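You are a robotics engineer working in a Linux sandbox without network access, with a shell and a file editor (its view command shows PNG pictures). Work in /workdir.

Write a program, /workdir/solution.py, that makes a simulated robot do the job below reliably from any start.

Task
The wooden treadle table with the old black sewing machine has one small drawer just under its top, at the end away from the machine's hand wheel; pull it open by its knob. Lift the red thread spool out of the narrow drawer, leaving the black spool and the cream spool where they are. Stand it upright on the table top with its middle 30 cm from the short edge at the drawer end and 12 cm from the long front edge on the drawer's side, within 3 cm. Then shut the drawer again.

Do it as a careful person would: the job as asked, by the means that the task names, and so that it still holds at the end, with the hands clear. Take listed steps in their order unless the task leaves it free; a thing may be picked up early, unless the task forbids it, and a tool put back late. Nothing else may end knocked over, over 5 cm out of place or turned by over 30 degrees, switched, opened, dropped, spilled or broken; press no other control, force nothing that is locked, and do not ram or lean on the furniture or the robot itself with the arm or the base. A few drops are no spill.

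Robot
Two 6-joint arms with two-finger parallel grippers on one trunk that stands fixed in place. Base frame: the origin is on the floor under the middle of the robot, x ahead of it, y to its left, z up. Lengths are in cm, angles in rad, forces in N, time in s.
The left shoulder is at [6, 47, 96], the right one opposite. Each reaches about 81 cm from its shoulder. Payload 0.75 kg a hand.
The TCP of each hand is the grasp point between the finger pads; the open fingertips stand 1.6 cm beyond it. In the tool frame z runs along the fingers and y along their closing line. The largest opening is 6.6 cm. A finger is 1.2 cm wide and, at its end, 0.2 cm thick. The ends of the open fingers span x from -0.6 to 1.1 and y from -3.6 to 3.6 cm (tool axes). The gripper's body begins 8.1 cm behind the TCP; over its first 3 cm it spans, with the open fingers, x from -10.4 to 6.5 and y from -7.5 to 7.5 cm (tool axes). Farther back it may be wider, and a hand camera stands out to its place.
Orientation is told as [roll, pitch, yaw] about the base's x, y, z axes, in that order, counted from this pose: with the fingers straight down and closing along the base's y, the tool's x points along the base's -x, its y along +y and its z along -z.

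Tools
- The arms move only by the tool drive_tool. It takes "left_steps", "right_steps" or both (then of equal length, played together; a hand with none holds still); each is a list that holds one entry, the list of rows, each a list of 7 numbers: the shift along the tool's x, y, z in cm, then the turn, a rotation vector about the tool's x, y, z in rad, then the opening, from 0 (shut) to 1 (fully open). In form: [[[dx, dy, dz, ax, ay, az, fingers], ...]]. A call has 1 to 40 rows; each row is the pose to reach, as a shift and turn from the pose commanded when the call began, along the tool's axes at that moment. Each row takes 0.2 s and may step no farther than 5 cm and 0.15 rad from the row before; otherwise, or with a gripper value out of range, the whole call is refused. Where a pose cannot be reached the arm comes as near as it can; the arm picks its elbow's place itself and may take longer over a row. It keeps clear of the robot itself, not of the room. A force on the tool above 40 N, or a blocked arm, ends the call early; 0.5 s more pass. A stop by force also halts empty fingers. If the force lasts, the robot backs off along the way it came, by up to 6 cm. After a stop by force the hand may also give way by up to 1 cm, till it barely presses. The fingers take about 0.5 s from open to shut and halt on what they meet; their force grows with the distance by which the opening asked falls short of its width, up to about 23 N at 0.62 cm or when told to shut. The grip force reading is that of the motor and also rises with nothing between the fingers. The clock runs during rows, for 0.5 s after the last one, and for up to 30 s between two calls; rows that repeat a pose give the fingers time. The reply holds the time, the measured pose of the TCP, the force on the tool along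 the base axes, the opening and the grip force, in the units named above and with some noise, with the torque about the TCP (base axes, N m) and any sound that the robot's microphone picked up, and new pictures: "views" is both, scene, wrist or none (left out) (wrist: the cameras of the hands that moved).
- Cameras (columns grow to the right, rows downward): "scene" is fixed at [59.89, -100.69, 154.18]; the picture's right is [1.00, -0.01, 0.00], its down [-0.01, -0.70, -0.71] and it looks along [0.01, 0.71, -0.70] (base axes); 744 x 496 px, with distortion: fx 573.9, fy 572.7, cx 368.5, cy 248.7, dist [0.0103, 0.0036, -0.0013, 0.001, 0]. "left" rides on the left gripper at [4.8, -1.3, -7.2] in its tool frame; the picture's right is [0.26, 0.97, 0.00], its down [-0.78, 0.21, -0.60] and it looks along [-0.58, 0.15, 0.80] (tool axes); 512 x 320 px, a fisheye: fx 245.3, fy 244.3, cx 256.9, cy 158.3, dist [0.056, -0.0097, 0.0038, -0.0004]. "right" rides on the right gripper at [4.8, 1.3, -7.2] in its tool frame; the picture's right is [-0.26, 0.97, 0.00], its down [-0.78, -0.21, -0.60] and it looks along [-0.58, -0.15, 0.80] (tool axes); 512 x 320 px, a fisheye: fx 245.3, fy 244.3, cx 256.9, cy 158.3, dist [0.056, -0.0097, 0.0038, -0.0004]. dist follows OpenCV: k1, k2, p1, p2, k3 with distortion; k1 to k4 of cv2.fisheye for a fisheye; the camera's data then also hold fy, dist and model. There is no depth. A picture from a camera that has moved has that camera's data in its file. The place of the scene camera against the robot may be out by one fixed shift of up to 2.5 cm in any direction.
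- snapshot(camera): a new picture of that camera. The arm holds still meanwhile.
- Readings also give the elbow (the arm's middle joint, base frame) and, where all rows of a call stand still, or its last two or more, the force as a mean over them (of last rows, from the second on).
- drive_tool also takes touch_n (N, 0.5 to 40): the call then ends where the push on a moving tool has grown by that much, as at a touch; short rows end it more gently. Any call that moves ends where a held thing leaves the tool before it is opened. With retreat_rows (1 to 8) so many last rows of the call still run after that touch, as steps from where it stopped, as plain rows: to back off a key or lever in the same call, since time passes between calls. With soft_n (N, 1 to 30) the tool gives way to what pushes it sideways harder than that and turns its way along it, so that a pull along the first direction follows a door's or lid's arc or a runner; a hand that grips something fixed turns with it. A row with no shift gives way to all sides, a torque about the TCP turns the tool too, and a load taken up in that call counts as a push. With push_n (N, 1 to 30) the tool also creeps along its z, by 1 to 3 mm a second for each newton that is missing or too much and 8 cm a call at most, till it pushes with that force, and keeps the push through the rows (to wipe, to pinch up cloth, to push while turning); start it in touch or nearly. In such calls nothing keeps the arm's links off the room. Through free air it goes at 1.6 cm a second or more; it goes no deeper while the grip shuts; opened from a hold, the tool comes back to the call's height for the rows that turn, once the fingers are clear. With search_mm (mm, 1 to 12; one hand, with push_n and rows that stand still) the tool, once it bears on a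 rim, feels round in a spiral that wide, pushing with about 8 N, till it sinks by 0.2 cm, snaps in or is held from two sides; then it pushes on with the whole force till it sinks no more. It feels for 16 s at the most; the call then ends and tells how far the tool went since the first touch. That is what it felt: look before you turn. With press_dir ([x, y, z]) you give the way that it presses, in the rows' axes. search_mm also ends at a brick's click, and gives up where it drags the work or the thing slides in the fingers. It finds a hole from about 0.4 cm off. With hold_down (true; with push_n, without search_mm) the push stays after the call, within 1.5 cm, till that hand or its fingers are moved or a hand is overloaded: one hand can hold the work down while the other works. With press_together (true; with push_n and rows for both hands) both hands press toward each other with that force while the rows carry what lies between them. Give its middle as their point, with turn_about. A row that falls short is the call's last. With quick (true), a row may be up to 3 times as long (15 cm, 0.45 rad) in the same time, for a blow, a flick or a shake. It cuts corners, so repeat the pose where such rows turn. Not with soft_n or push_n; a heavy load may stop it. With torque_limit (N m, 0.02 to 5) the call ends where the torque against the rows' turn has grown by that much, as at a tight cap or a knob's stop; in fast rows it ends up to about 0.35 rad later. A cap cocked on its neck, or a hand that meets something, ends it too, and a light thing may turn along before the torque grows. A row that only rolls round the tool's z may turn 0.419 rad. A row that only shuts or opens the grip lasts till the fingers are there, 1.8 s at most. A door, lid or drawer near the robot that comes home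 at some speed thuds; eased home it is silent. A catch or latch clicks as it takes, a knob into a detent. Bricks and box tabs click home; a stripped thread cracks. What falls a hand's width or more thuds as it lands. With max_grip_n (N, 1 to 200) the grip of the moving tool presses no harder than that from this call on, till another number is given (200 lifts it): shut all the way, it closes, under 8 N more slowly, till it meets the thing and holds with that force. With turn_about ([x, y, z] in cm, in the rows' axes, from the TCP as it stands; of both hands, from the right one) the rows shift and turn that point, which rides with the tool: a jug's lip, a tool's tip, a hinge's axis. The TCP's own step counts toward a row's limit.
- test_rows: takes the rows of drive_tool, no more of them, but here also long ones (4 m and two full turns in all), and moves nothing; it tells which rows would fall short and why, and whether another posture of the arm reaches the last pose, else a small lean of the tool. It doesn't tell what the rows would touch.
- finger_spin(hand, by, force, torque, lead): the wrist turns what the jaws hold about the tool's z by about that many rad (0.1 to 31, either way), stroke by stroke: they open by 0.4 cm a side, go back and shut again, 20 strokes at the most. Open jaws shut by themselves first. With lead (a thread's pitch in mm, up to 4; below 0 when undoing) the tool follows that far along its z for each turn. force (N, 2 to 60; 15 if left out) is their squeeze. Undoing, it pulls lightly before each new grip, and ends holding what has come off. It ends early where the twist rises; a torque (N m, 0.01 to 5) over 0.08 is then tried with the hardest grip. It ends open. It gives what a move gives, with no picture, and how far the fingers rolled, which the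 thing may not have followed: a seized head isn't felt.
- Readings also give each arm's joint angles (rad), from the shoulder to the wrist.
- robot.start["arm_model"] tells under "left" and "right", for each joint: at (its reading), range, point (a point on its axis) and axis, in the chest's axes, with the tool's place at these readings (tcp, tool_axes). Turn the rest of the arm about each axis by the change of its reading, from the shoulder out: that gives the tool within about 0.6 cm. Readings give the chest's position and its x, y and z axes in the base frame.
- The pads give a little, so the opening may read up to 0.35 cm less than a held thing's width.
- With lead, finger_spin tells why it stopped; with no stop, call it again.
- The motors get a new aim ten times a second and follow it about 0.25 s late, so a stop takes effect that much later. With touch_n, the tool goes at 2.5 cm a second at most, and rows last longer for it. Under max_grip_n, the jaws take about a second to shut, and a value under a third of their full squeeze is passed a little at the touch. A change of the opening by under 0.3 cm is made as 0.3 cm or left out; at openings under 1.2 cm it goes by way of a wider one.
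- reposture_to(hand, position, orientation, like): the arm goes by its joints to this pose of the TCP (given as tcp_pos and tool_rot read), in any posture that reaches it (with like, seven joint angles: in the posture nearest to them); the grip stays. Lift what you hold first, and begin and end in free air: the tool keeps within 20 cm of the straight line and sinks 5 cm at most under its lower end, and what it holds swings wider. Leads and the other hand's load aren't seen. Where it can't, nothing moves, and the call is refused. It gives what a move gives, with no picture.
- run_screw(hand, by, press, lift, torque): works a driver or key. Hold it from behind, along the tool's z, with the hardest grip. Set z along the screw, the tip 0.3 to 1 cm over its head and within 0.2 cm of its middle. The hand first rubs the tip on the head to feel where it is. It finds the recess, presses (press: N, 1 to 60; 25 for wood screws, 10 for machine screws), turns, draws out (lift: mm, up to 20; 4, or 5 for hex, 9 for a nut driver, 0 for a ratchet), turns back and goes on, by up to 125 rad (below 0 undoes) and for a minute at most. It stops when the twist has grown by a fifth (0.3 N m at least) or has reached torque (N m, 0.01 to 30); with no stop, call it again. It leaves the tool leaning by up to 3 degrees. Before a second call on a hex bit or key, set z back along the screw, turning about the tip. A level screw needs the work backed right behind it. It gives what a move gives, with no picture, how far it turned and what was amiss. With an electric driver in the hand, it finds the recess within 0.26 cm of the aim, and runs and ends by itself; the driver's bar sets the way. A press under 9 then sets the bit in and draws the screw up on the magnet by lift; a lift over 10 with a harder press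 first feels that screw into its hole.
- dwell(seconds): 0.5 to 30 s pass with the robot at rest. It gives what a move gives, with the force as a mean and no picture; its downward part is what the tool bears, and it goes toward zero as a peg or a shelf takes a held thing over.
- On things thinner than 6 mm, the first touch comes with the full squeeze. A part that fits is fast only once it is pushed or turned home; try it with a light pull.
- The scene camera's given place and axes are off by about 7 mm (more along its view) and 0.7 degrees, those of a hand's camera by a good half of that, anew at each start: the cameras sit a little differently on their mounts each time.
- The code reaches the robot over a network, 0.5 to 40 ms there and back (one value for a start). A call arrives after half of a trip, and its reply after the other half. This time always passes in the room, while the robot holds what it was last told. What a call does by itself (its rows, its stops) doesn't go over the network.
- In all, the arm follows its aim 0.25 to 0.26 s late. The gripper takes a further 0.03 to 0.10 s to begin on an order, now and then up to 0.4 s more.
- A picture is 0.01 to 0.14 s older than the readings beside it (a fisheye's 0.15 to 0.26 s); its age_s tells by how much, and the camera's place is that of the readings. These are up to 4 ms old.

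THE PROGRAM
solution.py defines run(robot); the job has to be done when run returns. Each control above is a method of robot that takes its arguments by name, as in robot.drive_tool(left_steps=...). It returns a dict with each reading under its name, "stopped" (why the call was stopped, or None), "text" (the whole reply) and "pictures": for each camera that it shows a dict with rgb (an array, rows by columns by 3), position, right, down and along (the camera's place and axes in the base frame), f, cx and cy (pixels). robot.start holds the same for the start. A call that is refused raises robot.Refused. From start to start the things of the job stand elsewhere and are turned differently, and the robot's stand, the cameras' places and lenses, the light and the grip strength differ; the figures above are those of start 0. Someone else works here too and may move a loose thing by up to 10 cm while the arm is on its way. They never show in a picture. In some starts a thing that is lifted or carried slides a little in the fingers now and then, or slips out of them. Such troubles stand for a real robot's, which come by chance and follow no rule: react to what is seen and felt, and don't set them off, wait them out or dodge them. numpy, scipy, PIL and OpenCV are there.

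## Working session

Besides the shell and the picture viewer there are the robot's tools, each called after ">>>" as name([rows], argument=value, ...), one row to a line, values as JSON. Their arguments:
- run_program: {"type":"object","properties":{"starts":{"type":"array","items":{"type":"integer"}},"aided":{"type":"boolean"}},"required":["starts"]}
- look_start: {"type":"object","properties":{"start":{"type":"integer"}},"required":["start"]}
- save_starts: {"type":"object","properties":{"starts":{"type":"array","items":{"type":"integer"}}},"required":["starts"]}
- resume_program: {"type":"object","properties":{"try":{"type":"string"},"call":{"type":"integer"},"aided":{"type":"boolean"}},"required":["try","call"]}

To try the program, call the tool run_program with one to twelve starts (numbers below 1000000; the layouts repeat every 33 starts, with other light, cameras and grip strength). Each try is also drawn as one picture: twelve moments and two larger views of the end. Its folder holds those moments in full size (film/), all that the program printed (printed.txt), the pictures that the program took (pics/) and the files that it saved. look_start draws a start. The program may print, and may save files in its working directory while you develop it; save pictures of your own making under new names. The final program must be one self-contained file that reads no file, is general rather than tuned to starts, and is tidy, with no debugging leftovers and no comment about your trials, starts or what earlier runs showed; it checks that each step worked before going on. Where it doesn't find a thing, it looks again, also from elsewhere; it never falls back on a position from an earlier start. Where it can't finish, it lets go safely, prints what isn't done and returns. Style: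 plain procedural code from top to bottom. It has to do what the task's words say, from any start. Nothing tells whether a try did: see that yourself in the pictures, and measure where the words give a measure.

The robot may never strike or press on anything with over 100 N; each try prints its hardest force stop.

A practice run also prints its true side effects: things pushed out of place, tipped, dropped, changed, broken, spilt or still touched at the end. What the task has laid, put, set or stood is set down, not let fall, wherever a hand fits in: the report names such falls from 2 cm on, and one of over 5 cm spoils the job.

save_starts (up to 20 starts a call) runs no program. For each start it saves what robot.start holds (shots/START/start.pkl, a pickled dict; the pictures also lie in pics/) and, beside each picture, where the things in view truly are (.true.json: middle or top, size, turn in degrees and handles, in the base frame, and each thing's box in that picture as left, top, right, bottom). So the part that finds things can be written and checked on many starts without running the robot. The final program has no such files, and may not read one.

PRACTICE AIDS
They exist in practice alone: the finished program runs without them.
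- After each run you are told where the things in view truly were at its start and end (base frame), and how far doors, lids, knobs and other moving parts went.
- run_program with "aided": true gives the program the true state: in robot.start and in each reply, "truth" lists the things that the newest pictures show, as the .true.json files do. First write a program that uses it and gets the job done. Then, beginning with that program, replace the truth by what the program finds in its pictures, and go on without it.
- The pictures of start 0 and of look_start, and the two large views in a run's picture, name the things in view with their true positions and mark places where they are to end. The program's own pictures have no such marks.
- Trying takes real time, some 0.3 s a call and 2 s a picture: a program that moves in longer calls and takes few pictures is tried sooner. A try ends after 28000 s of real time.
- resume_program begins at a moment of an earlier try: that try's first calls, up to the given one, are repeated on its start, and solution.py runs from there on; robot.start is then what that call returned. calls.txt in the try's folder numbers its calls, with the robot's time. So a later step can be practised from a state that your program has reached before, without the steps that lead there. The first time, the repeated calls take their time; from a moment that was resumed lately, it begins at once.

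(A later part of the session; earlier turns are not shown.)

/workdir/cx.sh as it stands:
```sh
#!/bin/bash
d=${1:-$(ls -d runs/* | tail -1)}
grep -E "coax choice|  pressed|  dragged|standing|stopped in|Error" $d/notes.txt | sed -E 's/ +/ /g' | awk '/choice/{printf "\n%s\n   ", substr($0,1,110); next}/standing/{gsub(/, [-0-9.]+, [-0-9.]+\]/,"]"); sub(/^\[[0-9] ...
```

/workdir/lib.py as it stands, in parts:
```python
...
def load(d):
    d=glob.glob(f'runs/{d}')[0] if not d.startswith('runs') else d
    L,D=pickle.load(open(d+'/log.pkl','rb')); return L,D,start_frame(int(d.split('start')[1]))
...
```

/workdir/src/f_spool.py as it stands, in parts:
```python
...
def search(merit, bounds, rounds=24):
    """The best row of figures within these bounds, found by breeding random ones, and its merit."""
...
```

>>> run_program(starts=[107,140,173,110,247,267,224], aided=false)

```text
start 107: the program ran to its end; ended at 2229 s after 824 calls; force stops 29, the hardest at 56 N; side effects: old spool tipped; old spool tipped; old spool was pushed out of place; picture: runs/052_start107/film.png
truly, at the start (base frame, cm): treadle table drawer middle [60.1, -2.3, 68.4], slid to 0.0 (shut 0.0, open 22.5); treadle table top top [55.9, -29.7, 76.0], turned -115.0 degrees; old sewing machine hand wheel middle [56.9, -54.6, 89.2], turned to -0.0 degrees (shut 0.0, open 360.0)
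truly, at the end (base frame, cm): treadle table drawer middle [40.3, 6.9, 68.4], slid to 21.81 (shut 0.0, open 22.5); thread spool middle [54.6, 3.5, 69.6], turned -152.0 degrees; treadle table top top [55.9, -29.7, 76.0], turned -115.0 degrees; old sewing machine hand wheel middle [56.9, -54.6, 89.2], turned to -0.0 degrees (shut 0.0, open 360.0)
truly, parts that move: treadle table drawer slides from 0 (shut) to 225 (open) mm: 0 at the start, 0 to 223.7 on the way, 218.1 at the end; old sewing machine hand wheel turns from 0 (shut) to 360 (open) degrees: -0 at the start, -0 to -0 on the way, -0 at the end
Stopped because the red spool did not get to its place. Not done: stand the red spool at its place; shut the drawer.

start 140: the program ran to its end; ended at 398 s after 200 calls; force stops 0; side effects: none; picture: runs/052_start140/film.png
truly, at the start (base frame, cm): treadle table drawer middle [60.1, -2.3, 68.4], slid to 0.0 (shut 0.0, open 22.5); treadle table top top [55.9, -29.7, 76.0], turned -115.0 degrees; old sewing machine hand wheel middle [56.9, -54.6, 89.2], turned to -0.0 degrees (shut 0.0, open 360.0)
truly, at the end (base frame, cm): treadle table drawer middle [60.1, -2.3, 68.4], slid to -0.0 (shut 0.0, open 22.5); thread spool middle [50.6, -18.1, 78.5], turned -79.0 degrees; treadle table top top [55.9, -29.7, 76.0], turned -115.0 degrees; old sewing machine hand wheel middle [56.9, -54.6, 89.2], turned to -0.0 degrees (shut 0.0, open 360.0)
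truly, parts that move: treadle table drawer slides from 0 (shut) to 225 (open) mm: 0 at the start, 0 to 223.9 on the way, -0 at the end; old sewing machine hand wheel turns from 0 (shut) to 360 (open) degrees: -0 at the start, -0 to -0 on the way, -0 at the end
Done: the red spool stands at its place and the drawer is shut.

start 173: the program ran to its end; ended at 417 s after 199 calls; force stops 2, the hardest at 40 N; side effects: none; picture: runs/052_start173/film.png
truly, at the start (base frame, cm): treadle table drawer middle [60.1, -2.3, 68.4], slid to 0.0 (shut 0.0, open 22.5); treadle table top top [55.9, -29.7, 76.0], turned -115.0 degrees
truly, at the end (base frame, cm): treadle table drawer middle [60.1, -2.3, 68.4], slid to -0.0 (shut 0.0, open 22.5); thread spool middle [50.5, -17.6, 78.5], turned -98.0 degrees; treadle table top top [55.9, -29.7, 76.0], turned -115.0 degrees; old sewing machine hand wheel middle [56.9, -54.6, 89.2], turned to -0.0 degrees (shut 0.0, open 360.0)
truly, parts that move: treadle table drawer slides from 0 (shut) to 225 (open) mm: 0 at the start, 0 to 225 on the way, -0 at the end; old sewing machine hand wheel turns from 0 (shut) to 360 (open) degrees: -0 at the start, -0 to -0 on the way, -0 at the end
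Done: the red spool stands at its place and the drawer is shut.

start 110: the program ran to its end; ended at 270 s after 128 calls; force stops 1, the hardest at 40 N; side effects: none; picture: runs/052_start110/film.png
truly, at the start (base frame, cm): treadle table drawer middle [60.1, -9.4, 68.4], slid to 0.0 (shut 0.0, open 22.5); treadle table top top [55.9, -36.8, 76.0], turned -115.0 degrees
truly, at the end (base frame, cm): treadle table drawer middle [60.1, -9.4, 68.4], slid to -0.0 (shut 0.0, open 22.5); thread spool middle [51.0, -24.7, 78.5], turned -167.0 degrees; treadle table top top [55.9, -36.8, 76.0], turned -115.0 degrees; old sewing machine hand wheel middle [56.9, -61.7, 89.2], turned to -0.0 degrees (shut 0.0, open 360.0)
truly, parts that move: treadle table drawer slides from 0 (shut) to 225 (open) mm: 0 at the start, 0 to 225 on the way, -0 at the end; old sewing machine hand wheel turns from 0 (shut) to 360 (open) degrees: -0 at the start, -0 to -0 on the way, -0 at the end
Done: the red spool stands at its place and the drawer is shut.

start 247: the program ran to its end; ended at 1502 s after 572 calls; force stops 6, the hardest at 44 N; side effects: none; picture: runs/052_start247/film.png
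truly, at the start (base frame, cm): treadle table drawer middle [59.1, 5.8, 68.4], slid to 0.0 (shut 0.0, open 22.5); treadle table top top [75.5, -16.5, 76.0], turned -70.0 degrees
truly, at the end (base frame, cm): treadle table drawer middle [59.1, 5.8, 68.4], slid to -0.0 (shut 0.0, open 22.5); thread spool middle [63.7, -12.5, 78.5], turned 167.0 degrees; treadle table top top [75.5, -16.5, 76.0], turned -70.0 degrees
truly, parts that move: treadle table drawer slides from 0 (shut) to 225 (open) mm: 0 at the start, 0 to 220.5 on the way, -0 at the end; old sewing machine hand wheel turns from 0 (shut) to 360 (open) degrees: -0 at the start, -0 to -0 on the way, -0 at the end
Done: the red spool stands at its place and the drawer is shut.

start 267: the program ran to its end; ended at 241 s after 124 calls; force stops 1, the hardest at 40 N; side effects: none; picture: runs/052_start267/film.png
truly, at the start (base frame, cm): treadle table drawer middle [59.1, 5.8, 68.4], slid to 0.0 (shut 0.0, open 22.5); treadle table top top [75.5, -16.5, 76.0], turned -70.0 degrees
truly, at the end (base frame, cm): treadle table drawer middle [59.1, 5.8, 68.4], slid to 0.0 (shut 0.0, open 22.5); thread spool middle [63.2, -13.0, 78.5], turned 147.0 degrees; treadle table top top [75.5, -16.5, 76.0], turned -70.0 degrees
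truly, parts that move: treadle table drawer slides from 0 (shut) to 225 (open) mm: 0 at the start, 0 to 225 on the way, 0 at the end; old sewing machine hand wheel turns from 0 (shut) to 360 (open) degrees: -0 at the start, -0 to -0 on the way, -0 at the end
Done: the red spool stands at its place and the drawer is shut.

start 224: the program ran to its end; ended at 332 s after 174 calls; force stops 0; side effects: none; picture: runs/052_start224/film.png
truly, at the start (base frame, cm): treadle table drawer middle [60.1, -2.3, 68.4], slid to 0.0 (shut 0.0, open 22.5); treadle table top top [55.9, -29.7, 76.0], turned -115.0 degrees
truly, at the end (base frame, cm): treadle table drawer middle [60.1, -2.3, 68.4], slid to -0.0 (shut 0.0, open 22.5); thread spool middle [50.2, -18.1, 78.5], turned 91.0 degrees; treadle table top top [55.9, -29.7, 76.0], turned -115.0 degrees; old sewing machine hand wheel middle [56.9, -54.6, 89.2], turned to -0.0 degrees (shut 0.0, open 360.0)
truly, parts that move: treadle table drawer slides from 0 (shut) to 225 (open) mm: 0 at the start, 0 to 224.6 on the way, -0 at the end; old sewing machine hand wheel turns from 0 (shut) to 360 (open) degrees: -0 at the start, -0 to -0 on the way, -0 at the end
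Done: the red spool stands at its place and the drawer is shut.
```

```bash
cd /workdir && grep -nE "coax choice|standing|  feel|  pressed|  dragged|stopped|pinched|slid |look " runs/052_start107/notes.txt | sed -E 's/^[0-9]+://' | awk '{n=substr($1,2,length($1)-2)+0; if(n>=45 && n<=122) print}' | cut -c1-175
```

```text
[45] look left x [-0.04, -0.23, 0.81, -0.18, -0.06, 0.25, -0.08] share 0.97 sd [0.1, 0.09, 0.05] pulled 22.39 chi 9.59
[47] look left x [-0.25, -0.01, 0.18, 0.23, 0.28, 0.03, -0.02] share 0.98 sd [0.12, 0.09, 0.08] pulled 22.37 chi 2.38
[49] look left x [-0.24, 0.3, -0.18, 0.25, 0.44, 0.28, 0.01] share 0.93 sd [0.18, 0.1, 0.08] pulled 22.38 chi 2.9
[51] look left x [-0.45, -0.34, -0.03, 0.36, -0.02, 0.14, 0.01] share 0.87 sd [0.16, 0.07, 0.05] pulled 22.39 chi 5.44
[51] standing [2.51, -10.24, 86.18, 59.75] [-5.36, -10.15, 62.57, -3.0] [-17.17, -10.12, 46.28, 0.0]
[51] coax choice left 0.08 8.02 [7.03, 61.96, -90.0, 0.67, 0.12, 7.99, 17.75, 8.0]
[54] look left x [-0.65, -0.47, 0.09, 0.25, 0.05, -0.11, 0.02] share 0.93 sd [0.1, 0.09, 0.1] pulled 22.4 chi 9.77
[56] look left x [-0.42, -0.26, 0.09, 0.05, 0.09, 0.14, 0.01] share 0.94 sd [0.09, 0.07, 0.07] pulled 22.41 chi 4.28
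[57]   feel [-0.68, -10.34, 0.36] [-0.01, 0.07, -0.16] [-10.0, 11.9, 7.3] 
[58]   feel [-0.11, -10.26, 0.29] [-0.04, -0.03, 0.03] [-8.9, 12.8, 8.8] 
[59]   feel [0.46, -10.18, 0.23] [-0.06, 0.06, -0.04] [-10.0, 12.3, 7.5] 
[60]   feel [1.03, -10.1, 0.17] [0.04, 0.08, -0.02] [-9.5, 12.5, 8.4] 
[61]   feel [1.6, -10.03, 0.11] [-0.01, -0.1, 0.03] [-9.8, 12.4, 9.0] 
[62]   feel [2.17, -9.95, 0.05] [-0.04, -0.0, 0.14] [-11.3, 13.0, 9.2] 
[63]   feel [2.73, -9.87, -0.02] [0.11, -0.09, 0.49] [-10.4, 12.9, 11.8] 
[64]   feel [3.3, -9.79, -0.08] [-0.02, -0.17, 0.55] [-21.4, 19.8, 18.9] 
[65]   feel [3.87, -9.72, -0.14] [-0.43, -0.36, 0.64] [-0.3, -3.0, 1.5] stopped in row 4 (left hand): the force 
[69] look left x [0.04, 0.45, 0.74, 0.67, 0.29, -0.04, -0.02] share 0.95 sd [0.1, 0.1, 0.05] pulled 22.39 chi 15.28
[71] look left x [0.18, 0.53, 0.44, 0.46, -0.3, -0.12, 0.01] share 0.83 sd [0.11, 0.1, 0.09] pulled 22.4 chi 9.24
[73] look left x [-0.38, 0.3, -0.14, 0.45, 0.08, 0.9, 0.01] share 0.87 sd [0.18, 0.07, 0.04] pulled 22.4 chi 6.84
[75] look left x [-0.34, 0.2, -0.08, 0.88, 0.23, 0.09, 0.01] share 0.84 sd [0.17, 0.08, 0.05] pulled 22.41 chi 4.87
[75] standing [2.81, -9.71, 77.71, 57.21] [-5.33, -10.11, 63.0, -2.85] [-17.16, -10.18, 48.51, 0.0]
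[75] coax choice left 0.03 8.11 [6.51, 61.98, -90.0, 0.39, 0.1, 7.82, 21.35, 8.0]
[78] look left x [-0.46, -0.56, -0.19, -0.29, 0.48, -0.17, 0.0] share 0.91 sd [0.1, 0.08, 0.09] pulled 22.41 chi 8.27
[80] look left x [-0.22, -0.33, -0.02, -0.24, 0.05, 0.03, 0.0] share 0.94 sd [0.09, 0.08, 0.07] pulled 22.42 chi 2.56
[81]   feel [-0.4, -9.51, 0.4] [0.12, -0.05, 0.14] [-9.0, 12.9, 8.1] 
[82]   feel [0.19, -9.47, 0.32] [0.04, 0.13, 0.0] [-9.7, 10.9, 8.7] 
[83]   feel [0.78, -9.43, 0.25] [-0.05, -0.09, 0.05] [-10.7, 12.0, 8.8] 
[84]   feel [1.36, -9.38, 0.17] [-0.01, -0.0, 0.01] [-10.6, 11.9, 9.3] 
[85]   feel [1.95, -9.34, 0.09] [0.12, -0.04, 0.15] [-11.3, 13.0, 8.6] 
[86]   feel [2.54, -9.3, 0.02] [0.09, -0.31, 0.4] [-12.0, 12.8, 11.3] 
[87]   feel [3.12, -9.26, -0.06] [0.08, -0.44, 0.63] [-14.1, 14.2, 13.8] 
[88]   feel [3.71, -9.22, -0.13] [-0.32, -0.62, 0.63] [-2.6, 2.1, 3.1] stopped in row 4 (left hand): the force 
[92] look left x [0.34, 0.28, 0.72, 0.17, -0.23, -0.07, -0.02] share 0.93 sd [0.09, 0.1, 0.05] pulled 22.4 chi 10.41
[94] look left x [0.33, 0.43, 0.32, 0.33, -0.38, 0.08, 0.01] share 0.83 sd [0.11, 0.1, 0.08] pulled 22.41 chi 6.94
[96] look left x [-0.37, 0.27, -0.22, 0.47, 0.11, 0.92, 0.0] share 0.87 sd [0.18, 0.07, 0.04] pulled 22.41 chi 6.95
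[98] look left x [-0.45, 0.07, -0.2, 0.7, 0.06, 0.13, 0.0] share 0.87 sd [0.16, 0.07, 0.05] pulled 22.42 chi 5.26
[98] standing [3.3, -9.37, 81.47, 56.33] [-5.39, -10.12, 73.59, -3.6] [-17.17, -10.16, 48.84, 0.0]
[98] coax choice left -0.17 3.74 [0.07, 62.0, 90.0, 0.6, 0.05, 7.45, 2.81, 4.19]
[100] look left x [-0.02, -0.09, -0.04, -0.07, -0.24, -0.13, 0.0] share 0.83 sd [0.19, 0.21, 0.12] pulled 22.42 chi 0.39
[102] look left x [0.03, 0.27, -0.24, 0.15, -0.47, 0.2, -0.0] share 0.77 sd [0.2, 0.09, 0.07] pulled 22.41 chi 3.07
[103]   feel [-0.5, -10.19, 0.44] [0.03, -0.01, 0.0] [-9.1, 11.3, 6.4] 
[104]   feel [0.06, -10.2, 0.37] [0.04, 0.04, -0.0] [-9.8, 10.8, 8.8] 
[105]   feel [0.62, -10.2, 0.3] [0.01, -0.01, -0.03] [-9.7, 12.4, 7.5] 
[106]   feel [1.18, -10.2, 0.23] [0.08, 0.02, 0.09] [-10.3, 11.6, 8.6] 
[107]   feel [1.74, -10.2, 0.16] [-0.03, 0.0, 0.03] [-10.2, 12.7, 8.4] 
[108]   feel [2.3, -10.21, 0.09] [-0.02, 0.08, 0.06] [-11.5, 11.8, 9.8] 
[109]   feel [2.87, -10.21, 0.02] [0.1, -0.03, 0.27] [-11.1, 12.0, 11.1] 
[110]   feel [3.43, -10.21, -0.05] [0.17, -0.19, 0.49] [-13.6, 14.1, 12.9] 
[111]   feel [3.99, -10.22, -0.13] [-0.04, -0.22, 0.52] [-23.3, 23.2, 19.8] 
[112]   feel [4.55, -10.22, -0.2] [-0.5, -0.3, 0.5] [-1.8, 0.3, 1.4] stopped in row 3 (left hand): the force 
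[115] look left x [0.29, -0.16, 0.73, -0.17, -0.43, -0.34, -0.01] share 0.93 sd [0.09, 0.09, 0.04] pulled 22.4 chi 8.98
[117] look left x [0.35, 0.23, 0.26, 0.21, -0.57, -0.05, 0.0] share 0.84 sd [0.11, 0.1, 0.08] pulled 22.4 chi 4.53
[119] look left x [-0.35, 0.04, -0.31, 0.32, 0.13, 0.61, 0.0] share 0.93 sd [0.18, 0.07, 0.04] pulled 22.41 chi 4.77
[121] look left x [-0.43, -0.06, -0.22, 0.57, 0.09, -0.08, 0.0] share 0.86 sd [0.16, 0.07, 0.05] pulled 22.41 chi 4.21
[121] standing [4.49, -9.48, 74.47, 51.94] [-5.29, -10.17, 66.65, -4.05] [-17.14, -10.12, 48.71, 0.0]
[121] coax choice left 0.08 0.4 [1.95, 58.55, 91.74, 1.13, 0.91, 1.04, 0.61, 21.93, 3.5]
```

```bash
cd /workdir && grep -nE "coax choice|standing|  feel|  pressed|  dragged|stopped|pinched|slid |STOP" runs/052_start107/notes.txt | sed -E 's/^[0-9]+://' | awk '{n=substr($1,2,length($1)-2)+0; if(n>=121 && n<=215) print}' | cut -c1-150; echo; for s in 140 173; do grep -E "coax choice|standing|  feel|  pressed|  dragged" runs/052_start$s/notes.txt | head -16 | cut -c1-130; done
```

```text
[121] standing [4.49, -9.48, 74.47, 51.94] [-5.29, -10.17, 66.65, -4.05] [-17.14, -10.12, 48.71, 0.0]
[121] coax choice left 0.08 0.4 [1.95, 58.55, 91.74, 1.13, 0.91, 1.04, 0.61, 21.93, 3.5]
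[126]   feel [-0.06, -12.91, 0.52] [0.19, 0.07, 0.1] [-8.5, 12.1, 8.0] 
[127]   feel [0.48, -12.91, 0.34] [-0.03, -0.12, 0.04] [-9.1, 13.6, 8.1] 
[128]   feel [1.03, -12.91, 0.15] [-0.02, 0.01, -0.11] [-9.1, 13.5, 7.6] 
[129]   feel [1.57, -12.91, -0.04] [0.04, 0.05, 0.04] [-10.8, 13.5, 8.3] 
[130]   feel [2.11, -12.91, -0.23] [-0.06, -0.05, -0.07] [-9.8, 12.0, 9.7] 
[131]   feel [2.66, -12.91, -0.42] [0.05, -0.03, 0.11] [-11.0, 13.8, 7.9] 
[132]   feel [3.2, -12.91, -0.61] [-0.08, 0.09, -0.12] [-11.8, 13.3, 9.4] 
[133]   feel [3.75, -12.9, -0.8] [0.03, -0.09, 0.02] [-11.2, 14.1, 8.6] 
[134]   feel [4.29, -12.9, -0.98] [0.16, 0.08, 0.09] [-11.1, 14.9, 9.4] 
[135]   feel [4.83, -12.9, -1.17] [-0.05, 0.0, -0.05] [-12.1, 14.6, 10.1] 
[136]   feel [5.38, -12.9, -1.36] [0.04, -0.04, 0.14] [-13.9, 15.3, 12.2] 
[137]   feel [5.92, -12.9, -1.55] [0.01, -0.03, 0.35] [-15.0, 17.6, 13.2] 
[138]   pressed [0.3, -0.0, 0.25] [7.3, -15.7, -11.7]
[139]   dragged [0.36, 0.09, 0.31] [11.8, -16.0, -12.4]
[140]   dragged [0.33, 0.0, 0.41] [11.3, -17.4, -11.1]
[150] standing [3.62, -8.46, 82.42, 57.83] [-6.32, -10.08, 69.81, -1.65] [-17.12, -10.12, 48.52, -0.15]
[150] coax choice left 0.21 0.96 [4.6, 58.04, 90.11, 1.1, 0.94, 0.98, 0.6, 14.79, 6.89]
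[155]   feel [0.06, -12.33, -0.09] [0.05, -0.04, 0.06] [-9.4, 12.5, 7.9] 
[156]   feel [0.62, -12.25, -0.25] [0.09, -0.0, 0.04] [-9.4, 13.1, 8.6] 
[157]   feel [1.18, -12.17, -0.41] [-0.03, 0.04, -0.08] [-10.4, 12.8, 8.3] 
[158]   feel [1.74, -12.09, -0.57] [-0.03, 0.05, -0.16] [-10.2, 12.8, 8.1] 
[159]   feel [2.3, -12.01, -0.72] [-0.02, -0.06, -0.11] [-7.7, 10.6, 8.6] 
[160]   feel [2.86, -11.94, -0.88] [0.03, 0.02, 0.09] [-11.1, 13.4, 9.3] 
[161]   feel [3.42, -11.86, -1.04] [-0.05, -0.11, 0.11] [-11.6, 13.5, 9.2] 
[162]   feel [3.98, -11.78, -1.2] [0.0, 0.08, -0.09] [-11.2, 12.3, 10.3] 
[163]   feel [4.55, -11.7, -1.36] [0.01, -0.11, 0.17] [-11.5, 13.5, 9.7] 
[164]   feel [5.11, -11.62, -1.52] [0.09, -0.16, 0.23] [-15.0, 15.2, 11.0] 
[165]   pressed [0.24, 0.03, 0.25] [6.6, -14.9, -12.4]
[166]   dragged [0.38, 0.24, 0.25] [11.2, -16.1, -12.4]
[167]   dragged [0.31, 0.12, 0.25] [10.5, -16.1, -12.5]
[177] standing [2.69, -8.49, 83.85, 57.35] [-6.38, -10.09, 66.99, -2.25] [-17.13, -10.15, 49.62, -0.15]
[177] coax choice left 0.06 4.14 [0.07, 62.0, 90.0, 0.72, 0.1, 9.12, 14.28, 4.43]
[182]   feel [-0.06, -8.62, 0.69] [0.06, -0.0, 0.08] [-10.5, 11.3, 8.2] 
[183]   feel [0.53, -8.65, 0.58] [-0.04, -0.1, -0.0] [-8.8, 12.2, 8.8] 
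[184]   feel [1.11, -8.67, 0.47] [-0.04, 0.01, -0.04] [-10.8, 11.5, 8.2] 
[185]   feel [1.7, -8.69, 0.37] [0.02, -0.03, 0.08] [-10.8, 12.8, 7.2] 
[186]   feel [2.29, -8.72, 0.26] [0.03, 0.1, -0.0] [-9.2, 11.9, 9.6] 
[187]   feel [2.88, -8.74, 0.15] [0.05, -0.12, 0.17] [-10.5, 11.8, 8.8] 
[188]   feel [3.47, -8.76, 0.04] [0.19, -0.17, 0.55] [-10.5, 12.7, 12.8] 
[189]   feel [4.05, -8.79, -0.07] [-0.05, -0.2, 0.64] [-3.6, 1.3, 2.5] stopped in row 4 (left hand): the force 
[198] standing [2.87, -8.67, 81.5, 58.88] [-6.38, -10.08, 69.98, -1.95] [-17.1, -10.15, 50.79, -0.15]
[198] coax choice left 0.01 4.24 [0.02, 62.0, 90.0, 0.55, 0.06, 4.96, 11.94, 4.48]
[203]   feel [-0.36, -9.05, 0.27] [0.1, 0.09, 0.09] [-10.8, 12.4, 8.3] 
[204]   feel [0.2, -9.06, 0.21] [0.01, 0.1, -0.11] [-9.8, 11.7, 8.2] 
[205]   feel [0.76, -9.06, 0.15] [0.02, -0.13, 0.07] [-10.3, 12.3, 8.5] 
[206]   feel [1.32, -9.06, 0.09] [-0.03, -0.07, -0.01] [-11.2, 11.4, 8.5] 
[207]   feel [1.87, -9.06, 0.03] [-0.06, -0.02, -0.04] [-10.8, 11.9, 8.2] 
[208]   feel [2.43, -9.07, -0.03] [-0.01, 0.09, -0.02] [-10.8, 10.7, 8.5] 
[209]   feel [2.99, -9.07, -0.09] [0.03, -0.1, 0.13] [-11.3, 13.1, 8.3] 
[210]   feel [3.55, -9.07, -0.15] [-0.01, 0.13, -0.11] [-10.8, 11.3, 8.7] 
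[211]   feel [4.11, -9.08, -0.21] [0.0, -0.02, 0.01] [-11.6, 12.0, 8.8] 
[212]   feel [4.66, -9.08, -0.27] [-0.04, -0.11, -0.04] [-12.6, 13.3, 9.5] 
[213]   feel [5.22, -9.08, -0.33] [-0.28, -0.46, -0.09] [-18.7, 16.0, 13.1] 
[214]   pressed [-0.14, -0.78, -0.05] [-17.3, 14.6, 15.0]
[215]   dragged [0.37, -0.24, 0.08] [10.6, -11.4, -11.4]

[50] standing [2.46, -10.15, 90.85, 58.81] [-5.47, -10.15, 59.65, -3.75] [-17.18, -10.15, 43.79, -0.15]
[50] coax choice left 0.08 7.58 [5.25, 62.0, -90.0, 0.76, 0.12, 15.27, 20.08, 8.0]
[56]   feel [-0.44, -10.3, 1.35] [-0.03, -0.08, -0.19] [-9.6, 12.2, 7.5] 
[57]   feel [0.11, -10.23, 1.18] [0.09, -0.09, 0.09] [-9.7, 12.5, 7.7] 
[58]   feel [0.67, -10.16, 1.02] [-0.09, 0.09, -0.07] [-9.7, 12.1, 7.7] 
[59]   feel [1.22, -10.09, 0.86] [0.0, -0.04, 0.0] [-9.6, 12.4, 8.2] 
[60]   feel [1.78, -10.03, 0.7] [-0.1, 0.07, -0.08] [-9.7, 12.9, 7.7] 
[61]   feel [2.33, -9.96, 0.54] [-0.02, 0.06, 0.02] [-10.0, 10.6, 9.4] 
[62]   feel [2.89, -9.89, 0.38] [0.04, -0.05, 0.1] [-9.8, 11.4, 8.8] 
[63]   feel [3.44, -9.82, 0.22] [-0.03, -0.02, -0.05] [-11.6, 13.4, 8.5] 
[64]   feel [4.0, -9.75, 0.06] [0.03, -0.09, -0.05] [-10.3, 13.4, 8.8] 
[65]   feel [4.55, -9.68, -0.1] [-0.03, 0.1, -0.15] [-8.0, 7.8, 7.2] 
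[66]   feel [5.1, -9.61, -0.26] [-0.02, -0.11, 0.05] [-11.4, 13.1, 8.0] 
[67]   pressed [0.13, 0.14, -0.05] [-9.3, 11.6, 10.1]
[68]   dragged [0.31, 0.3, -0.04] [9.2, -13.0, -7.6]
[69]   dragged [0.31, 0.08, 0.03] [8.4, -9.1, -6.0]
[50] standing [2.37, -10.18, 88.76, 59.62] [-5.5, -10.11, 64.94, -3.15] [-17.32, -10.12, 45.06, -0.15]
[50] coax choice left 0.09 7.21 [8.89, 61.92, -90.0, 0.75, 0.12, 12.85, 16.11, 8.0]
[55]   feel [-0.49, -10.08, 1.01] [-0.03, -0.09, -0.11] [-9.7, 12.4, 6.9] 
[56]   feel [0.05, -10.01, 0.88] [0.08, -0.05, 0.03] [-9.5, 11.7, 8.4] 
[57]   feel [0.6, -9.95, 0.75] [-0.01, 0.07, -0.01] [-9.1, 12.8, 8.4] 
[58]   feel [1.14, -9.88, 0.63] [-0.1, 0.1, -0.12] [-8.7, 12.9, 9.1] 
[59]   feel [1.69, -9.82, 0.5] [0.01, -0.09, -0.03] [-10.1, 14.0, 8.3] 
[60]   feel [2.24, -9.75, 0.37] [0.0, -0.03, 0.09] [-11.0, 12.6, 8.6] 
[61]   feel [2.78, -9.69, 0.24] [0.11, -0.06, 0.05] [-11.5, 13.6, 8.3] 
[62]   feel [3.33, -9.62, 0.12] [-0.02, -0.0, -0.06] [-11.2, 14.0, 8.3] 
[63]   feel [3.87, -9.56, -0.01] [-0.0, 0.02, 0.04] [-10.2, 13.5, 8.3] 
[64]   feel [4.42, -9.5, -0.14] [-0.02, 0.04, -0.03] [-11.3, 13.5, 8.9] 
[65]   feel [4.96, -9.43, -0.26] [-0.11, 0.03, -0.14] [-12.1, 13.1, 8.8] 
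[66]   pressed [0.15, 0.06, 0.01] [-10.5, 11.5, 11.5]
[67]   dragged [0.32, 0.25, 0.03] [10.9, -13.5, -7.6]
[68]   dragged [0.3, 0.2, 0.13] [9.1, -11.7, -8.1]
```

```bash
cd /workdir && ./cx.sh runs/052_start247 | cut -c1-330; grep -E "pinched|stand plan" runs/052_start247/notes.txt | cut -c1-120
```

```text
 => standing [-0.75, -8.45] [-12.8, -8.45] [5.29, -8.83]
[47] coax choice right -0.12 0.55 [11.57, 63.38, -110.0, 1.3, 1.29, 1.14, 0.56, 12.91, 4.79]
    STOP [62] feel [4.68, -10.69, -1.62] [-0.07, 0.09, 0.27] [-4.8, - => standing [-0.66, -8.45] [-12.72, -8.45] [5.65, -8.99]
[71] coax choice right -0.22 0.44 [11.64, 55.91, 98.33, 1.24, 0.61, 0.76, 0.62, 23.29, 9.14]
    => standing [-0.68, -8.45] [-12.81, -8.49] [5.42, -8.84]
[79] coax choice right -0.14 0.72 [11.4, 62.9, -109.75, 1.35, 1.29, 1.22, 0.61, 13.19, 9.55]
    STOP [94] feel [4.88, -10.91, -1.62] [-0.1, -0.08, 0.31] [-4.6, 0 => standing [-0.38, -8.46] [-12.5, -8.42] [5.6, -8.86]
[103] coax choice right -0.18 0.61 [11.22, 63.34, -110.0, 1.32, 1.07, 0.92, 0.58, 9.29, -20.0]
     [0.23, -0.48, 0.13]  [0.42, -0.57, 0.12]  [0.38, -0.52, 0.25] => standing [-0.89, -8.49] [-12.42, -8.43] [6.01, -8.8]
[135] coax choice right -0.19 0.69 [12.01, 63.97, -109.99, 1.29, 0.93, 0.91, 0.62, 6.19, -12.45]
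     [0.13, -0.23, 0.03]  [0.54, -0.26, 0.11]  [0.58, -0.44, 0.21] => standing [-1.42, -8.58] [-12.43, -8.44] [6.0, -8.6]
[166] coax choice right -0.16 0.64 [13.75, 57.6, 97.39, 1.26, 0.65, 0.75, 0.62, 12.49, -2.17]
     [-0.16, -0.85, -0.06]  [0.24, -0.1, 0.01]  [0.17, -0.08, 0.03] => standing [-1.56, -8.55] [-12.36, -8.45] [5.58, -8.46]
[199] coax choice right -0.04 0.57 [16.2, 56.53, 97.75, 1.25, 0.49, 0.6, 0.6, 21.63, 8.33]
     [0.06, -0.02, 0.19]  [0.09, -0.14, 0.11]  [0.07, -0.16, 0.18] => standing [-1.54, -8.52] [-12.37, -8.48] [4.65, -8.46]
[231] coax choice right -0.02 0.89 [14.52, 62.97, -108.85, 1.28, 1.01, 0.95, 0.55, 17.68, 4.8]
    STOP [246] feel [4.84, -10.03, -1.73] [-0.17, 0.16, 0.25] [-1.9,  => standing [-1.55, -8.52] [-12.36, -8.45] [4.68, -8.47]
[255] coax choice right -0.06 0.58 [14.47, 62.33, -107.67, 1.25, 0.65, 0.61, 0.6, 4.1, -17.45]
     [0.2, -0.21, 0.01]  [0.31, -0.28, 0.07]  [0.5, -0.39, 0.18] => standing [-1.84, -8.48] [-12.36, -8.45] [4.7, -8.45]
[284] coax choice right -0.04 0.77 [14.1, 62.77, -108.02, 1.25, 0.84, 0.79, 0.6, 11.73, -9.29]
     [0.14, -0.1, -0.02]  [0.25, -0.25, 0.11]  [0.39, -0.23, 0.34] => standing [-2.21, -8.87] [-12.39, -8.45] [4.65, -8.45]
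[313] coax choice right 0.01 0.69 [10.5, 55.05, 98.39, 1.09, 0.55, 0.71, 0.78, 16.07, 16.89]
     [0.13, -0.03, 0.09]  [0.12, -0.12, 0.03]  [0.16, -0.13, 0.1] => standing [-2.28, -8.93] [-12.31, -8.45] [3.97, -8.42]
[344] coax choice right 0.13 0.59 [9.66, 54.43, 96.62, 0.97, 0.63, 0.63, 0.63, 13.52, 10.34]
     [0.08, -0.18, -0.0]  [-0.05, -0.02, -0.04]  [0.03, -0.05, -0.11] => standing [-2.52, -8.9] [-12.3, -8.45] [3.43, -8.43]
[374] coax choice right -0.02 2.37 [4.45, 62.0, -90.0, 0.3, 0.05, 9.64, 26.86, 3.03]
     [-0.07, 0.05, -0.08]  [0.12, 0.18, -0.03]  [0.26, 0.15, 0.01] => standing [-2.51, -8.9] [-12.26, -8.47] [1.99, -9.18]
[403] coax choice right 0.07 7.37 [18.15, 61.7, -90.0, 0.74, 0.12, 14.3, 27.99, 7.05]
     [0.24, -0.04, -0.04]  [0.28, 0.14, 0.11]  [0.27, 0.22, 0.06] => standing [-2.03, -12.73] [-2.55, -8.84] [-12.31, -8.39]
[430] coax choice right 0.79 4.97 [5.73, 50.55, -90.0, 1.2, 0.6, 21.97, -0.07, 6.27]
     [0.13, 0.18, -0.02]  [0.24, 0.04, 0.0]  [0.37, 0.07, 0.14] => standing [-7.57, -13.4] [-2.63, -8.86] [-12.28, -8.45] STOP [561] slid 9.95 9.61 2.14 [-1.3, 1.6, 3.3] stopped in row 3 
[474] pinched 3.0
[477] stand plan [5.0, -10.0] [0.11, -0.25, -0.96] ease 1.47 axis [-0.0, 0.0, 1.0]
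[479] stand plan [5.0, -10.0] [0.1, -0.23, -0.97] ease 2.31 axis [0.0, -0.0, 1.0]
[516] pinched 2.95
[519] stand plan [12.0, -30.0] [0.62, 0.56, -0.55] ease 1.23 axis [-0.0, -0.0, 1.0]
[521] stand plan [12.0, -30.0] [0.62, 0.56, -0.55] ease 2.62 axis [-0.0, -0.0, 1.0]
```

```bash
cd /workdir && sed -n 1,228p src/d_see.py
```

```text
# ---------------------------------------------------------------- seeing

WARM, LIGHT = 0, 1
FIXED, ON_DRAWER = 0, 1


def find_table(pic):
    """The table's likeliest pose, from the wooden top in the scene picture."""
    rgb = cv2.GaussianBlur(pic['rgb'].astype(np.float32), (0, 0), 1.0)
    tint = (rgb[..., 0] - rgb[..., 2]) / (rgb.sum(2) + 10)
    bright = ramp(rgb.max(2), 70, 110)
    wood = ramp(tint - np.percentile(tint[bright > 0.9], 30), 0.07, 0.13)
    classes = np.dstack([wood * bright, (1 - wood) * ramp(rgb.max(2), 100, 140)]).astype(np.float32)
    grid = np.stack(np.meshgrid(np.arange(-30.0, 170), np.arange(-150.0, 150), [TABLE_HEIGHT], indexing='ij'), -1)
    uv = pixels(pic, camera_pose(pic), grid[:, :, 0])
    wood, floor = np.moveaxis(sample(classes, uv) * in_picture(pic, uv)[..., None], -1, 0)
    around = np.stack(np.meshgrid(np.arange(-52.0, 53), np.arange(-52.0, 53), indexing='ij'), -1)
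    best_score, best = -np.inf, None
    for heading in np.radians(np.arange(-100, 101, 2.0)):
        axes = turn(heading * UP)
        u, v = np.moveaxis(around @ axes[:2, :2], -1, 0)
        beyond = np.maximum(abs(u) - TABLE_DEPTH / 2, abs(v) - TABLE_LENGTH / 2)
        top = 1 - ramp(beyond, -1, 0)
        bare = (1 - top) * (beyond < 5) + ((u > 2) & (u < 16) & (abs(v) < 17))
        score = cv2.filter2D(wood, -1, (top - 2 * bare).astype(np.float32), borderType=cv2.BORDER_CONSTANT)
        score -= cv2.filter2D(floor, -1, top.astype(np.float32), borderType=cv2.BORDER_CONSTANT)
        i, j = np.unravel_index(np.argmax(score), score.shape)
        if score[i, j] > best_score:
            best_score = score[i, j]
            best = grid[i, j, 0] + axes @ [-TABLE_DEPTH / 2, TABLE_LENGTH / 2, 0], axes
    return best


def new_view(pic):
    """A picture with the colour channels in which things are sought."""
    rgb = cv2.GaussianBlur(pic['rgb'].astype(np.float32), (0, 0), 0.6)
    red, green, blue = np.moveaxis(rgb, -1, 0)
    return dict(pic, channels=np.dstack([1.1 * (green - blue), 8 * np.sqrt(green + 4)]), tones=8 * np.sqrt(rgb + 4),
                red=(red - 2 * green + blue) / (red + green + 16), covered=np.zeros(red.shape, np.float32))


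def cover_fingers(view, mount, width):
    for side in (-1, 1):
        uv = pixels(view, mount, (FINGER + [0, width / 2, 0]) * [1, side, 1])
        cv2.fillConvexPoly(view['covered'], cv2.convexHull(uv.astype(np.int32)), 1.0)
    view['covered'] = cv2.dilate(view['covered'], np.ones((11, 11), np.uint8))


def edge(points, tangents, higher, channel, rides=FIXED):
    """Rows of edge points: place, tangent, the side on which the channel is higher, channel, carrier."""
    ones = np.ones((len(points), 1))
    return np.hstack([points, ones * unit(tangents), ones * higher, ones * channel, ones * rides])


def straight(start, end, count, *rest):
    return edge(np.linspace(start, end, count), np.subtract(end, start), *rest)


def box_outline(box, eye, counts, inside, channel):
    rows = []
    for a in np.flatnonzero(counts):
        b, c = [i for i in range(3) if i != a]
        for i, j in ((0, 0), (0, 1), (1, 0), (1, 1)):
            if ((eye[b] - box[i, b]) * (2 * i - 1) > 0) != ((eye[c] - box[j, c]) * (2 * j - 1) > 0):
                ends, inward = box.copy(), np.zeros(3)
                ends[:, a] += [0.5, -0.5]
                ends[:, b], ends[:, c], inward[b], inward[c] = box[i, b], box[j, c], 1 - 2 * i, 1 - 2 * j
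                rows.append(straight(*ends, counts[a], inside * inward, channel, ON_DRAWER))
    return rows


def knob_outline(pulled, eye):
    """The part of the knob's outline that has the dark panel behind it."""
    middle, rounding = KNOB - [pulled, 0, 0], 0.4
    toward = unit(eye - middle)
    across = unit(np.cross(toward, (0, 1, 0)))
    angles = np.linspace(0, 2 * np.pi, 20, endpoint=False)[:, None]
    outward = np.cos(angles) * across + np.sin(angles) * np.cross(toward, across)
    normal = unit(outward + toward * KNOB_RADIUS / np.linalg.norm(eye - middle))
    points = middle + rounding * normal + (KNOB_RADIUS - rounding) * unit(normal * [0, 1, 1])
    points[:, 0] += (0.5 - rounding) * np.sign(normal[:, 0])
    behind = eye + (points - eye) * (PANEL[0, 0] - pulled - eye[0]) / (points[:, :1] - eye[0])
    backed = (box_gap(behind, PANEL - [pulled, 0, 0]) < 0.01) & (eye[0] < middle[0] - 2)
    return edge(points, np.cross(toward, outward), -outward, LIGHT, ON_DRAWER)[backed]


def table_edges(pulled, eye):
    a, depth, length = VENEER_INSET, TABLE_DEPTH, TABLE_LENGTH
    panel = np.vstack(box_outline(PANEL - [pulled, 0, 0], eye, (0, 14, 8), -1, LIGHT))
    # The panel's top edge has a glint; it is clear only with the open drawer behind it.
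    rows = [knob_outline(pulled, eye), panel[(panel[:, 2] < PANEL[1, 2]) | (eye[2] > 1 and pulled > 6)]]
    if eye[2] > 0.6:
        rows += [straight((a, -1.5, 0), (a, -25, 0), 24, (1, 0, 0), WARM),
                 straight((a, -27, 0), (a, 2 - length, 0), 20, (1, 0, 0), WARM),
                 straight((1.5, -a, 0), (depth - 2, -a, 0), 28, (0, -1, 0), WARM),
                 straight((depth - a, -1.5, 0), (depth - a, -20, 0), 10, (-1, 0, 0), WARM),
                 straight((2, a - length, 0), (depth - 2, a - length, 0), 14, (0, 1, 0), WARM)]
    if eye[0] < -1:
        rows.append(straight((0.44, -1, -1.75), (0.44, -4.5, -1.75), 6, -UP, LIGHT))
    if pulled > 4:
        box = np.array([[PANEL[1, 0] - pulled, DRAWER_V - WALL_OUTER, WALL_BOTTOM],
                        [2.0, DRAWER_V + WALL_OUTER, WALL_TOP]])
        rows += box_outline(box, eye, (int(pulled), 0, 0), 1, WARM)
    return np.vstack(rows)


def hidden(world, eye, points, spools, margin=0.0):
    """Which points the furniture or these spools hide; the margin is added round the top."""
    ray = points - eye
    ray[abs(ray) < 1e-9] = 1e-9
    near = 1 - 0.3 / np.linalg.norm(ray, axis=-1)
    result = np.zeros(points.shape[:-1], bool)
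    for box in (TOP + [[-margin], [margin]], MACHINE, *drawer_boxes(world['pulled'])):
        a, b = (box[0] + 0.12 - eye) / ray, (box[1] - 0.12 - eye) / ray
        enter, leave = np.minimum(a, b).max(-1), np.maximum(a, b).min(-1)
        result |= (enter < leave) & (leave > 0) & (enter < near)
    for middle, axis in spools:
        start, along = (eye - middle) @ axis, ray @ axis + 1e-9
        offset, across = eye - middle - start * axis, ray - along[..., None] * axis
        square = (across**2).sum(-1) + 1e-9
        closest = -(across @ offset) / square
        half = np.sqrt(np.maximum(closest**2 - (offset @ offset - (SPOOL_RADIUS + 0.1)**2) / square, 0))
        a, b = (-SPOOL_HEIGHT / 2 - start) / along, (SPOOL_HEIGHT / 2 - start) / along
        enter = np.maximum(closest - half, np.minimum(a, b))
        result |= (enter < np.minimum(closest + half, np.maximum(a, b))) & (enter > 0) & (enter < near)
    return result


def clear_in(view, uv):
    return in_picture(view, uv, 5) & (sample(view['covered'], uv) < 0.1)


def edge_normals(view, eye, edges):
    uv = pixels(view, eye, edges[..., :3])
    normal = unit(pixels(view, eye, edges[..., :3] + 0.05 * edges[..., 3:6]) - uv)[..., ::-1] * [1, -1]
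    higher = pixels(view, eye, edges[..., :3] + 0.05 * edges[..., 6:9]) - uv
    return uv, normal * np.sign((normal * higher).sum(-1, keepdims=True))


def seek_edges(view, uv, normal, channel, reach):
    """Offset along each normal to the best rise of its channel, and the height of that rise."""
    steps = np.arange(-reach - 2, reach + 2.01, 0.5)
    line = uv[:, None] + steps[:, None] * normal[:, None]
    beside = 1.2 * normal[:, None, ::-1] * [1, -1]
    index = np.arange(len(uv))
    profile = sum(sample(view['channels'], line + k * beside) for k in (-1, 0, 1))[index, :, channel.astype(int)] / 3
    rise, steps = profile[:, 6:] - profile[:, :-6], steps[3:-3]
    best = 1 + np.argmax((rise * np.exp(-0.5 * (steps / reach)**2))[:, 1:-1], 1)
    for _ in range(2):
        here = rise[index, best]
        best = np.clip(best + (rise[index, best + 1] > here) - (rise[index, best - 1] > here), 1, len(steps) - 2)
    a, b, c = rise[index, best - 1], rise[index, best], rise[index, best + 1]
    return steps[best] + 0.25 * np.clip((a - c) / np.minimum(a - 2 * b + c, -1e-6), -2, 2), b


def fit_edges(view, eye, edges, doubt, start, reaches):
    """Fit the camera's pose (six figures) and the drawer's pull to the edges.

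    The changes are doubt @ z, where z is expected within one of zero.
    Returns z, how many points lie on an edge of the picture, and the covariance of z.
    """
    def placed(z):
        x, rows = doubt @ z, edges.copy()
        rows[edges[:, 10] == ON_DRAWER, 0] -= x[6]
        return nudge(eye, x), rows

    def project(z):
        pose, rows = placed(z)
        return pixels(view, pose, rows[:, :3])

    z = start
    for reach in reaches:
        uv, normal = edge_normals(view, *placed(z))
        offset, rise = seek_edges(view, uv, normal, edges[:, 9], reach)
        trust = ramp(rise, 4, 16) * clear_in(view, uv)
        slopes = np.array([((project(z + 1e-3 * e) - uv) * normal).sum(1) / 1e-3 for e in np.eye(7)]).T
        noise, step = max(1.0, reach / 5), np.zeros(7)
        for width in (4, 2, 1, 1, 1):
            miss = (offset - slopes @ step) / noise
            weight = trust / (1 + (miss / width)**2) / (1.5 * noise)**2
            system = slopes.T @ (slopes * weight[:, None]) + np.eye(7)
            step = np.linalg.solve(system, slopes.T @ (weight * offset) - z)
        z = z + step
    return z, (trust * (abs(miss) < 1.5)).sum(), np.linalg.inv(system)


def fit_view(world, view, eye, covariance, tries):
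    """The best fit from several starting guesses: the changes, the share of edges matched, the covariance."""
    rng, doubt = np.random.default_rng(0), np.linalg.cholesky(covariance)

    def edges_from(position):
        rows = table_edges(world['pulled'], position)
        return rows[~hidden(world, position, rows[:, :3], world['others'] + ([world['red']] if world['red'] else []))]

    edges, fits = edges_from(eye[0]), []
    for i in range(tries):
        start = rng.normal(size=7) * (i > 1)
        z, matched, _ = fit_edges(view, eye, edges, doubt, start, (24, 14, 8, 4, 3) if i % 2 else (10, 5, 3))
        fits.append((matched - z @ z / 2, i, z))
    z = max(fits)[2]
    edges = edges_from(eye[0] + (doubt @ z)[:3])
    z, matched, spread = fit_edges(view, eye, edges, doubt, z, (5, 3, 3))
    showing = clear_in(view, pixels(view, nudge(eye, doubt @ z), edges[:, :3])).sum()
    return doubt @ z, matched / max(showing, 30), doubt @ spread @ doubt.T


def fit_mount(view, mount):
    """The camera's pose on the hand, from the outline of the fully open fingertips."""
    rows = []
    for side in (-1, 1):
        a, b = np.array([-0.155, side * 3.287, 1.6]), np.array([0.779, side * 3.287, 1.6])
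        c = b + [0, side * 0.294, 0]
        inner, outer = np.array([-0.353, side * 0.095, -1]), np.array([0.217, side * 0.38, -1])
        rows += [straight(a + 0.2 * (b - a), a + 0.8 * (b - a), 6, (0, -side / 2, 1), LIGHT),
                 straight(a + 0.3 * inner, a + 3 * inner, 12, (-1, -side, 0), LIGHT),
                 straight(c + 0.3 * outer, c + 3 * outer, 12, (1, side, 1), LIGHT)]
    edges = np.vstack(rows)
    uv, normal = edge_normals(view, mount, edges)
    shifts = np.stack(np.meshgrid(np.arange(-32.0, 33, 2), np.arange(-32.0, 33, 2)), -1).reshape(-1, 1, 2)
    light = view['channels'][..., LIGHT].copy()
    contrast = sample(light, uv + shifts + 4 * normal) - sample(light, uv + shifts - 4 * normal)
    shift = shifts[np.argmax(np.clip(contrast, -10, 25).sum(1)), 0]
    doubt, start = np.array([0.4] * 3 + [0.004] * 3 + [1e-3]), np.zeros(7)
    start[:3] = -mount[1][:, :2] @ shift * np.linalg.norm(FINGERTIP - mount[0]) / view['f']
    z = fit_edges(view, mount, edges, np.diag(doubt), start / doubt, (8, 5, 3, 3))[0]
    return nudge(mount, doubt * z)
```

```bash
cd /workdir && cat > s16.py <<'E'
import glob,re,pickle,numpy as np,sys
from scipy.spatial.transform import Rotation as R
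for d in sorted(glob.glob('runs/0[345]*_start*')):
    try: L=open(d+'/notes.txt').read().split('\n')
    except: continue
    zs=[];kind=None
    for l in L:
        m=re.search(r'coax choice (\w+) \S+ \S+ (\[.*\])',l)
        if m: kind=(m[1],len(eval(m[2])),eval(m[2])); first=True
        m=re.search(r'dragged (\[.*?\])',l)
        if m and 'TRUE' not in l and kind and kind[1]==8 and first: zs.append((kind[0],eval(m[1])[2])); first=False
    if not zs: continue
    try: log,data=pickle.load(open(d+'/log.pkl','rb'))
    except: continue
    if log[0][2].get('t',0)>1: continue
    h=zs[0][0]; looks=[k for k in data if k['kind']=='look' and k['hand']==h]
    st=log[0][2]; pic=st['pictures'][h]
    ax=R.from_euler('xyz',st[h+'_tool_rot']).as_matrix()@np.diag([-1.,1,-1]); given=(np.array(pic['position'])-st[h+'_tcp_pos'])@ax
    m=np.median([k['mount'][0] for k in looks],axis=0)
    res=np.array([k['eye'][0]-k['prior'][0] for k in looks[4:]])
    print(d[5:],h,[z for _,z in zs][:6],'mount-given',np.round(m-given,2),'sd',np.round(np.std([k['mount'][0] for k in looks],axis=0),2),'res',np.round(np.sqrt((res**2).mean(0)),2))
E
python3 s16.py
```

```text
031_start1 right [0.34] mount-given [-0.27 -0.31  0.11] sd [0.   0.   0.01] res [0.06 0.07 0.11]
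031_start12 right [0.46] mount-given [-0.07  0.12  1.47] sd [0. 0. 0.] res [0.1  0.07 0.12]
031_start14 left [0.36] mount-given [-0.28 -0.15  0.62] sd [0.   0.   0.01] res [0.09 0.05 0.1 ]
031_start17 left [0.46, 0.35, 0.53] mount-given [-0.12 -0.38  0.2 ] sd [0. 0. 0.] res [0.09 0.07 0.12]
031_start23 left [0.45, 0.41] mount-given [ 0.04 -0.45  0.1 ] sd [0.   0.   0.01] res [0.11 0.09 0.1 ]
035_start11 left [0.28] mount-given [ 0.53  0.11 -0.35] sd [0.   0.   0.01] res [0.1  0.08 0.07]
041_start33 right [0.18, 0.12] mount-given [0.13 0.12 0.01] sd [0.01 0.   0.02] res [0.16 0.28 0.27]
041_start34 right [-0.14] mount-given [-0.32  0.14  0.21] sd [0.   0.   0.01] res [0.08 0.06 0.08]
041_start41 left [-0.05] mount-given [-0.6  -0.04  0.16] sd [0.   0.   0.01] res [0.12 0.07 0.12]
041_start45 right [-0.04] mount-given [-0.46 -0.34  0.41] sd [0. 0. 0.] res [0.1  0.08 0.07]
041_start47 left [-0.16] mount-given [-0.84 -0.05  0.75] sd [0.02 0.02 0.05] res [0.11 0.08 0.1 ]
041_start50 left [-0.03, -0.09] mount-given [-0.08  0.18  0.09] sd [0.   0.   0.01] res [0.08 0.05 0.1 ]
041_start56 left [0.1] mount-given [-0.34  0.09  0.46] sd [0.   0.   0.01] res [0.12 0.07 0.11]
041_start61 right [0.04, -0.08] mount-given [-0.04  0.06  0.31] sd [0. 0. 0.] res [0.12 0.06 0.09]
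041_start63 left [0.04] mount-given [-0.02  0.26 -0.04] sd [0.   0.   0.01] res [0.13 0.12 0.13]
043_start33 right [0.16] mount-given [0.13 0.12 0.01] sd [0.2  0.08 0.49] res [0.19 0.26 0.26]
043_start37 left [-0.02] mount-given [-0.69  0.12 -0.04] sd [0.   0.   0.01] res [0.07 0.07 0.07]
043_start52 right [0.11] mount-given [ 0.02  0.09 -0.18] sd [0.   0.   0.01] res [0.09 0.08 0.13]
043_start66 right [-0.02] mount-given [-0.25 -0.32  0.33] sd [0.   0.   0.01] res [0.09 0.13 0.07]
043_start70 left [-0.02] mount-given [0.14 0.2  0.22] sd [0.01 0.   0.01] res [0.12 0.07 0.09]
043_start74 left [-0.02, 0.15] mount-given [-0.55  0.19  0.39] sd [0.   0.   0.01] res [0.14 0.1  0.14]
043_start82 right [-0.05, 0.01] mount-given [-0.51 -0.18  0.73] sd [0.   0.   0.01] res [0.1  0.06 0.09]
047_start107 left [0.24, 0.32] mount-given [-0.03 -0.32  0.29] sd [0.19 0.13 0.44] res [0.29 0.27 0.3 ]
052_start107 left [0.08] mount-given [-0.04 -0.32  0.28] sd [0.15 0.09 0.35] res [0.27 0.24 0.38]
052_start140 left [-0.04] mount-given [ 0.03 -0.08  0.47] sd [0.01 0.   0.01] res [0.1  0.08 0.14]
052_start173 left [0.03] mount-given [ 0.12  0.19 -0.27] sd [0.01 0.   0.01] res [0.08 0.06 0.13]
052_start247 right [-0.03, 0.11, 0.0] mount-given [ 0.3  -0.43  0.08] sd [0.   0.   0.01] res [0.1  0.05 0.11]
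```

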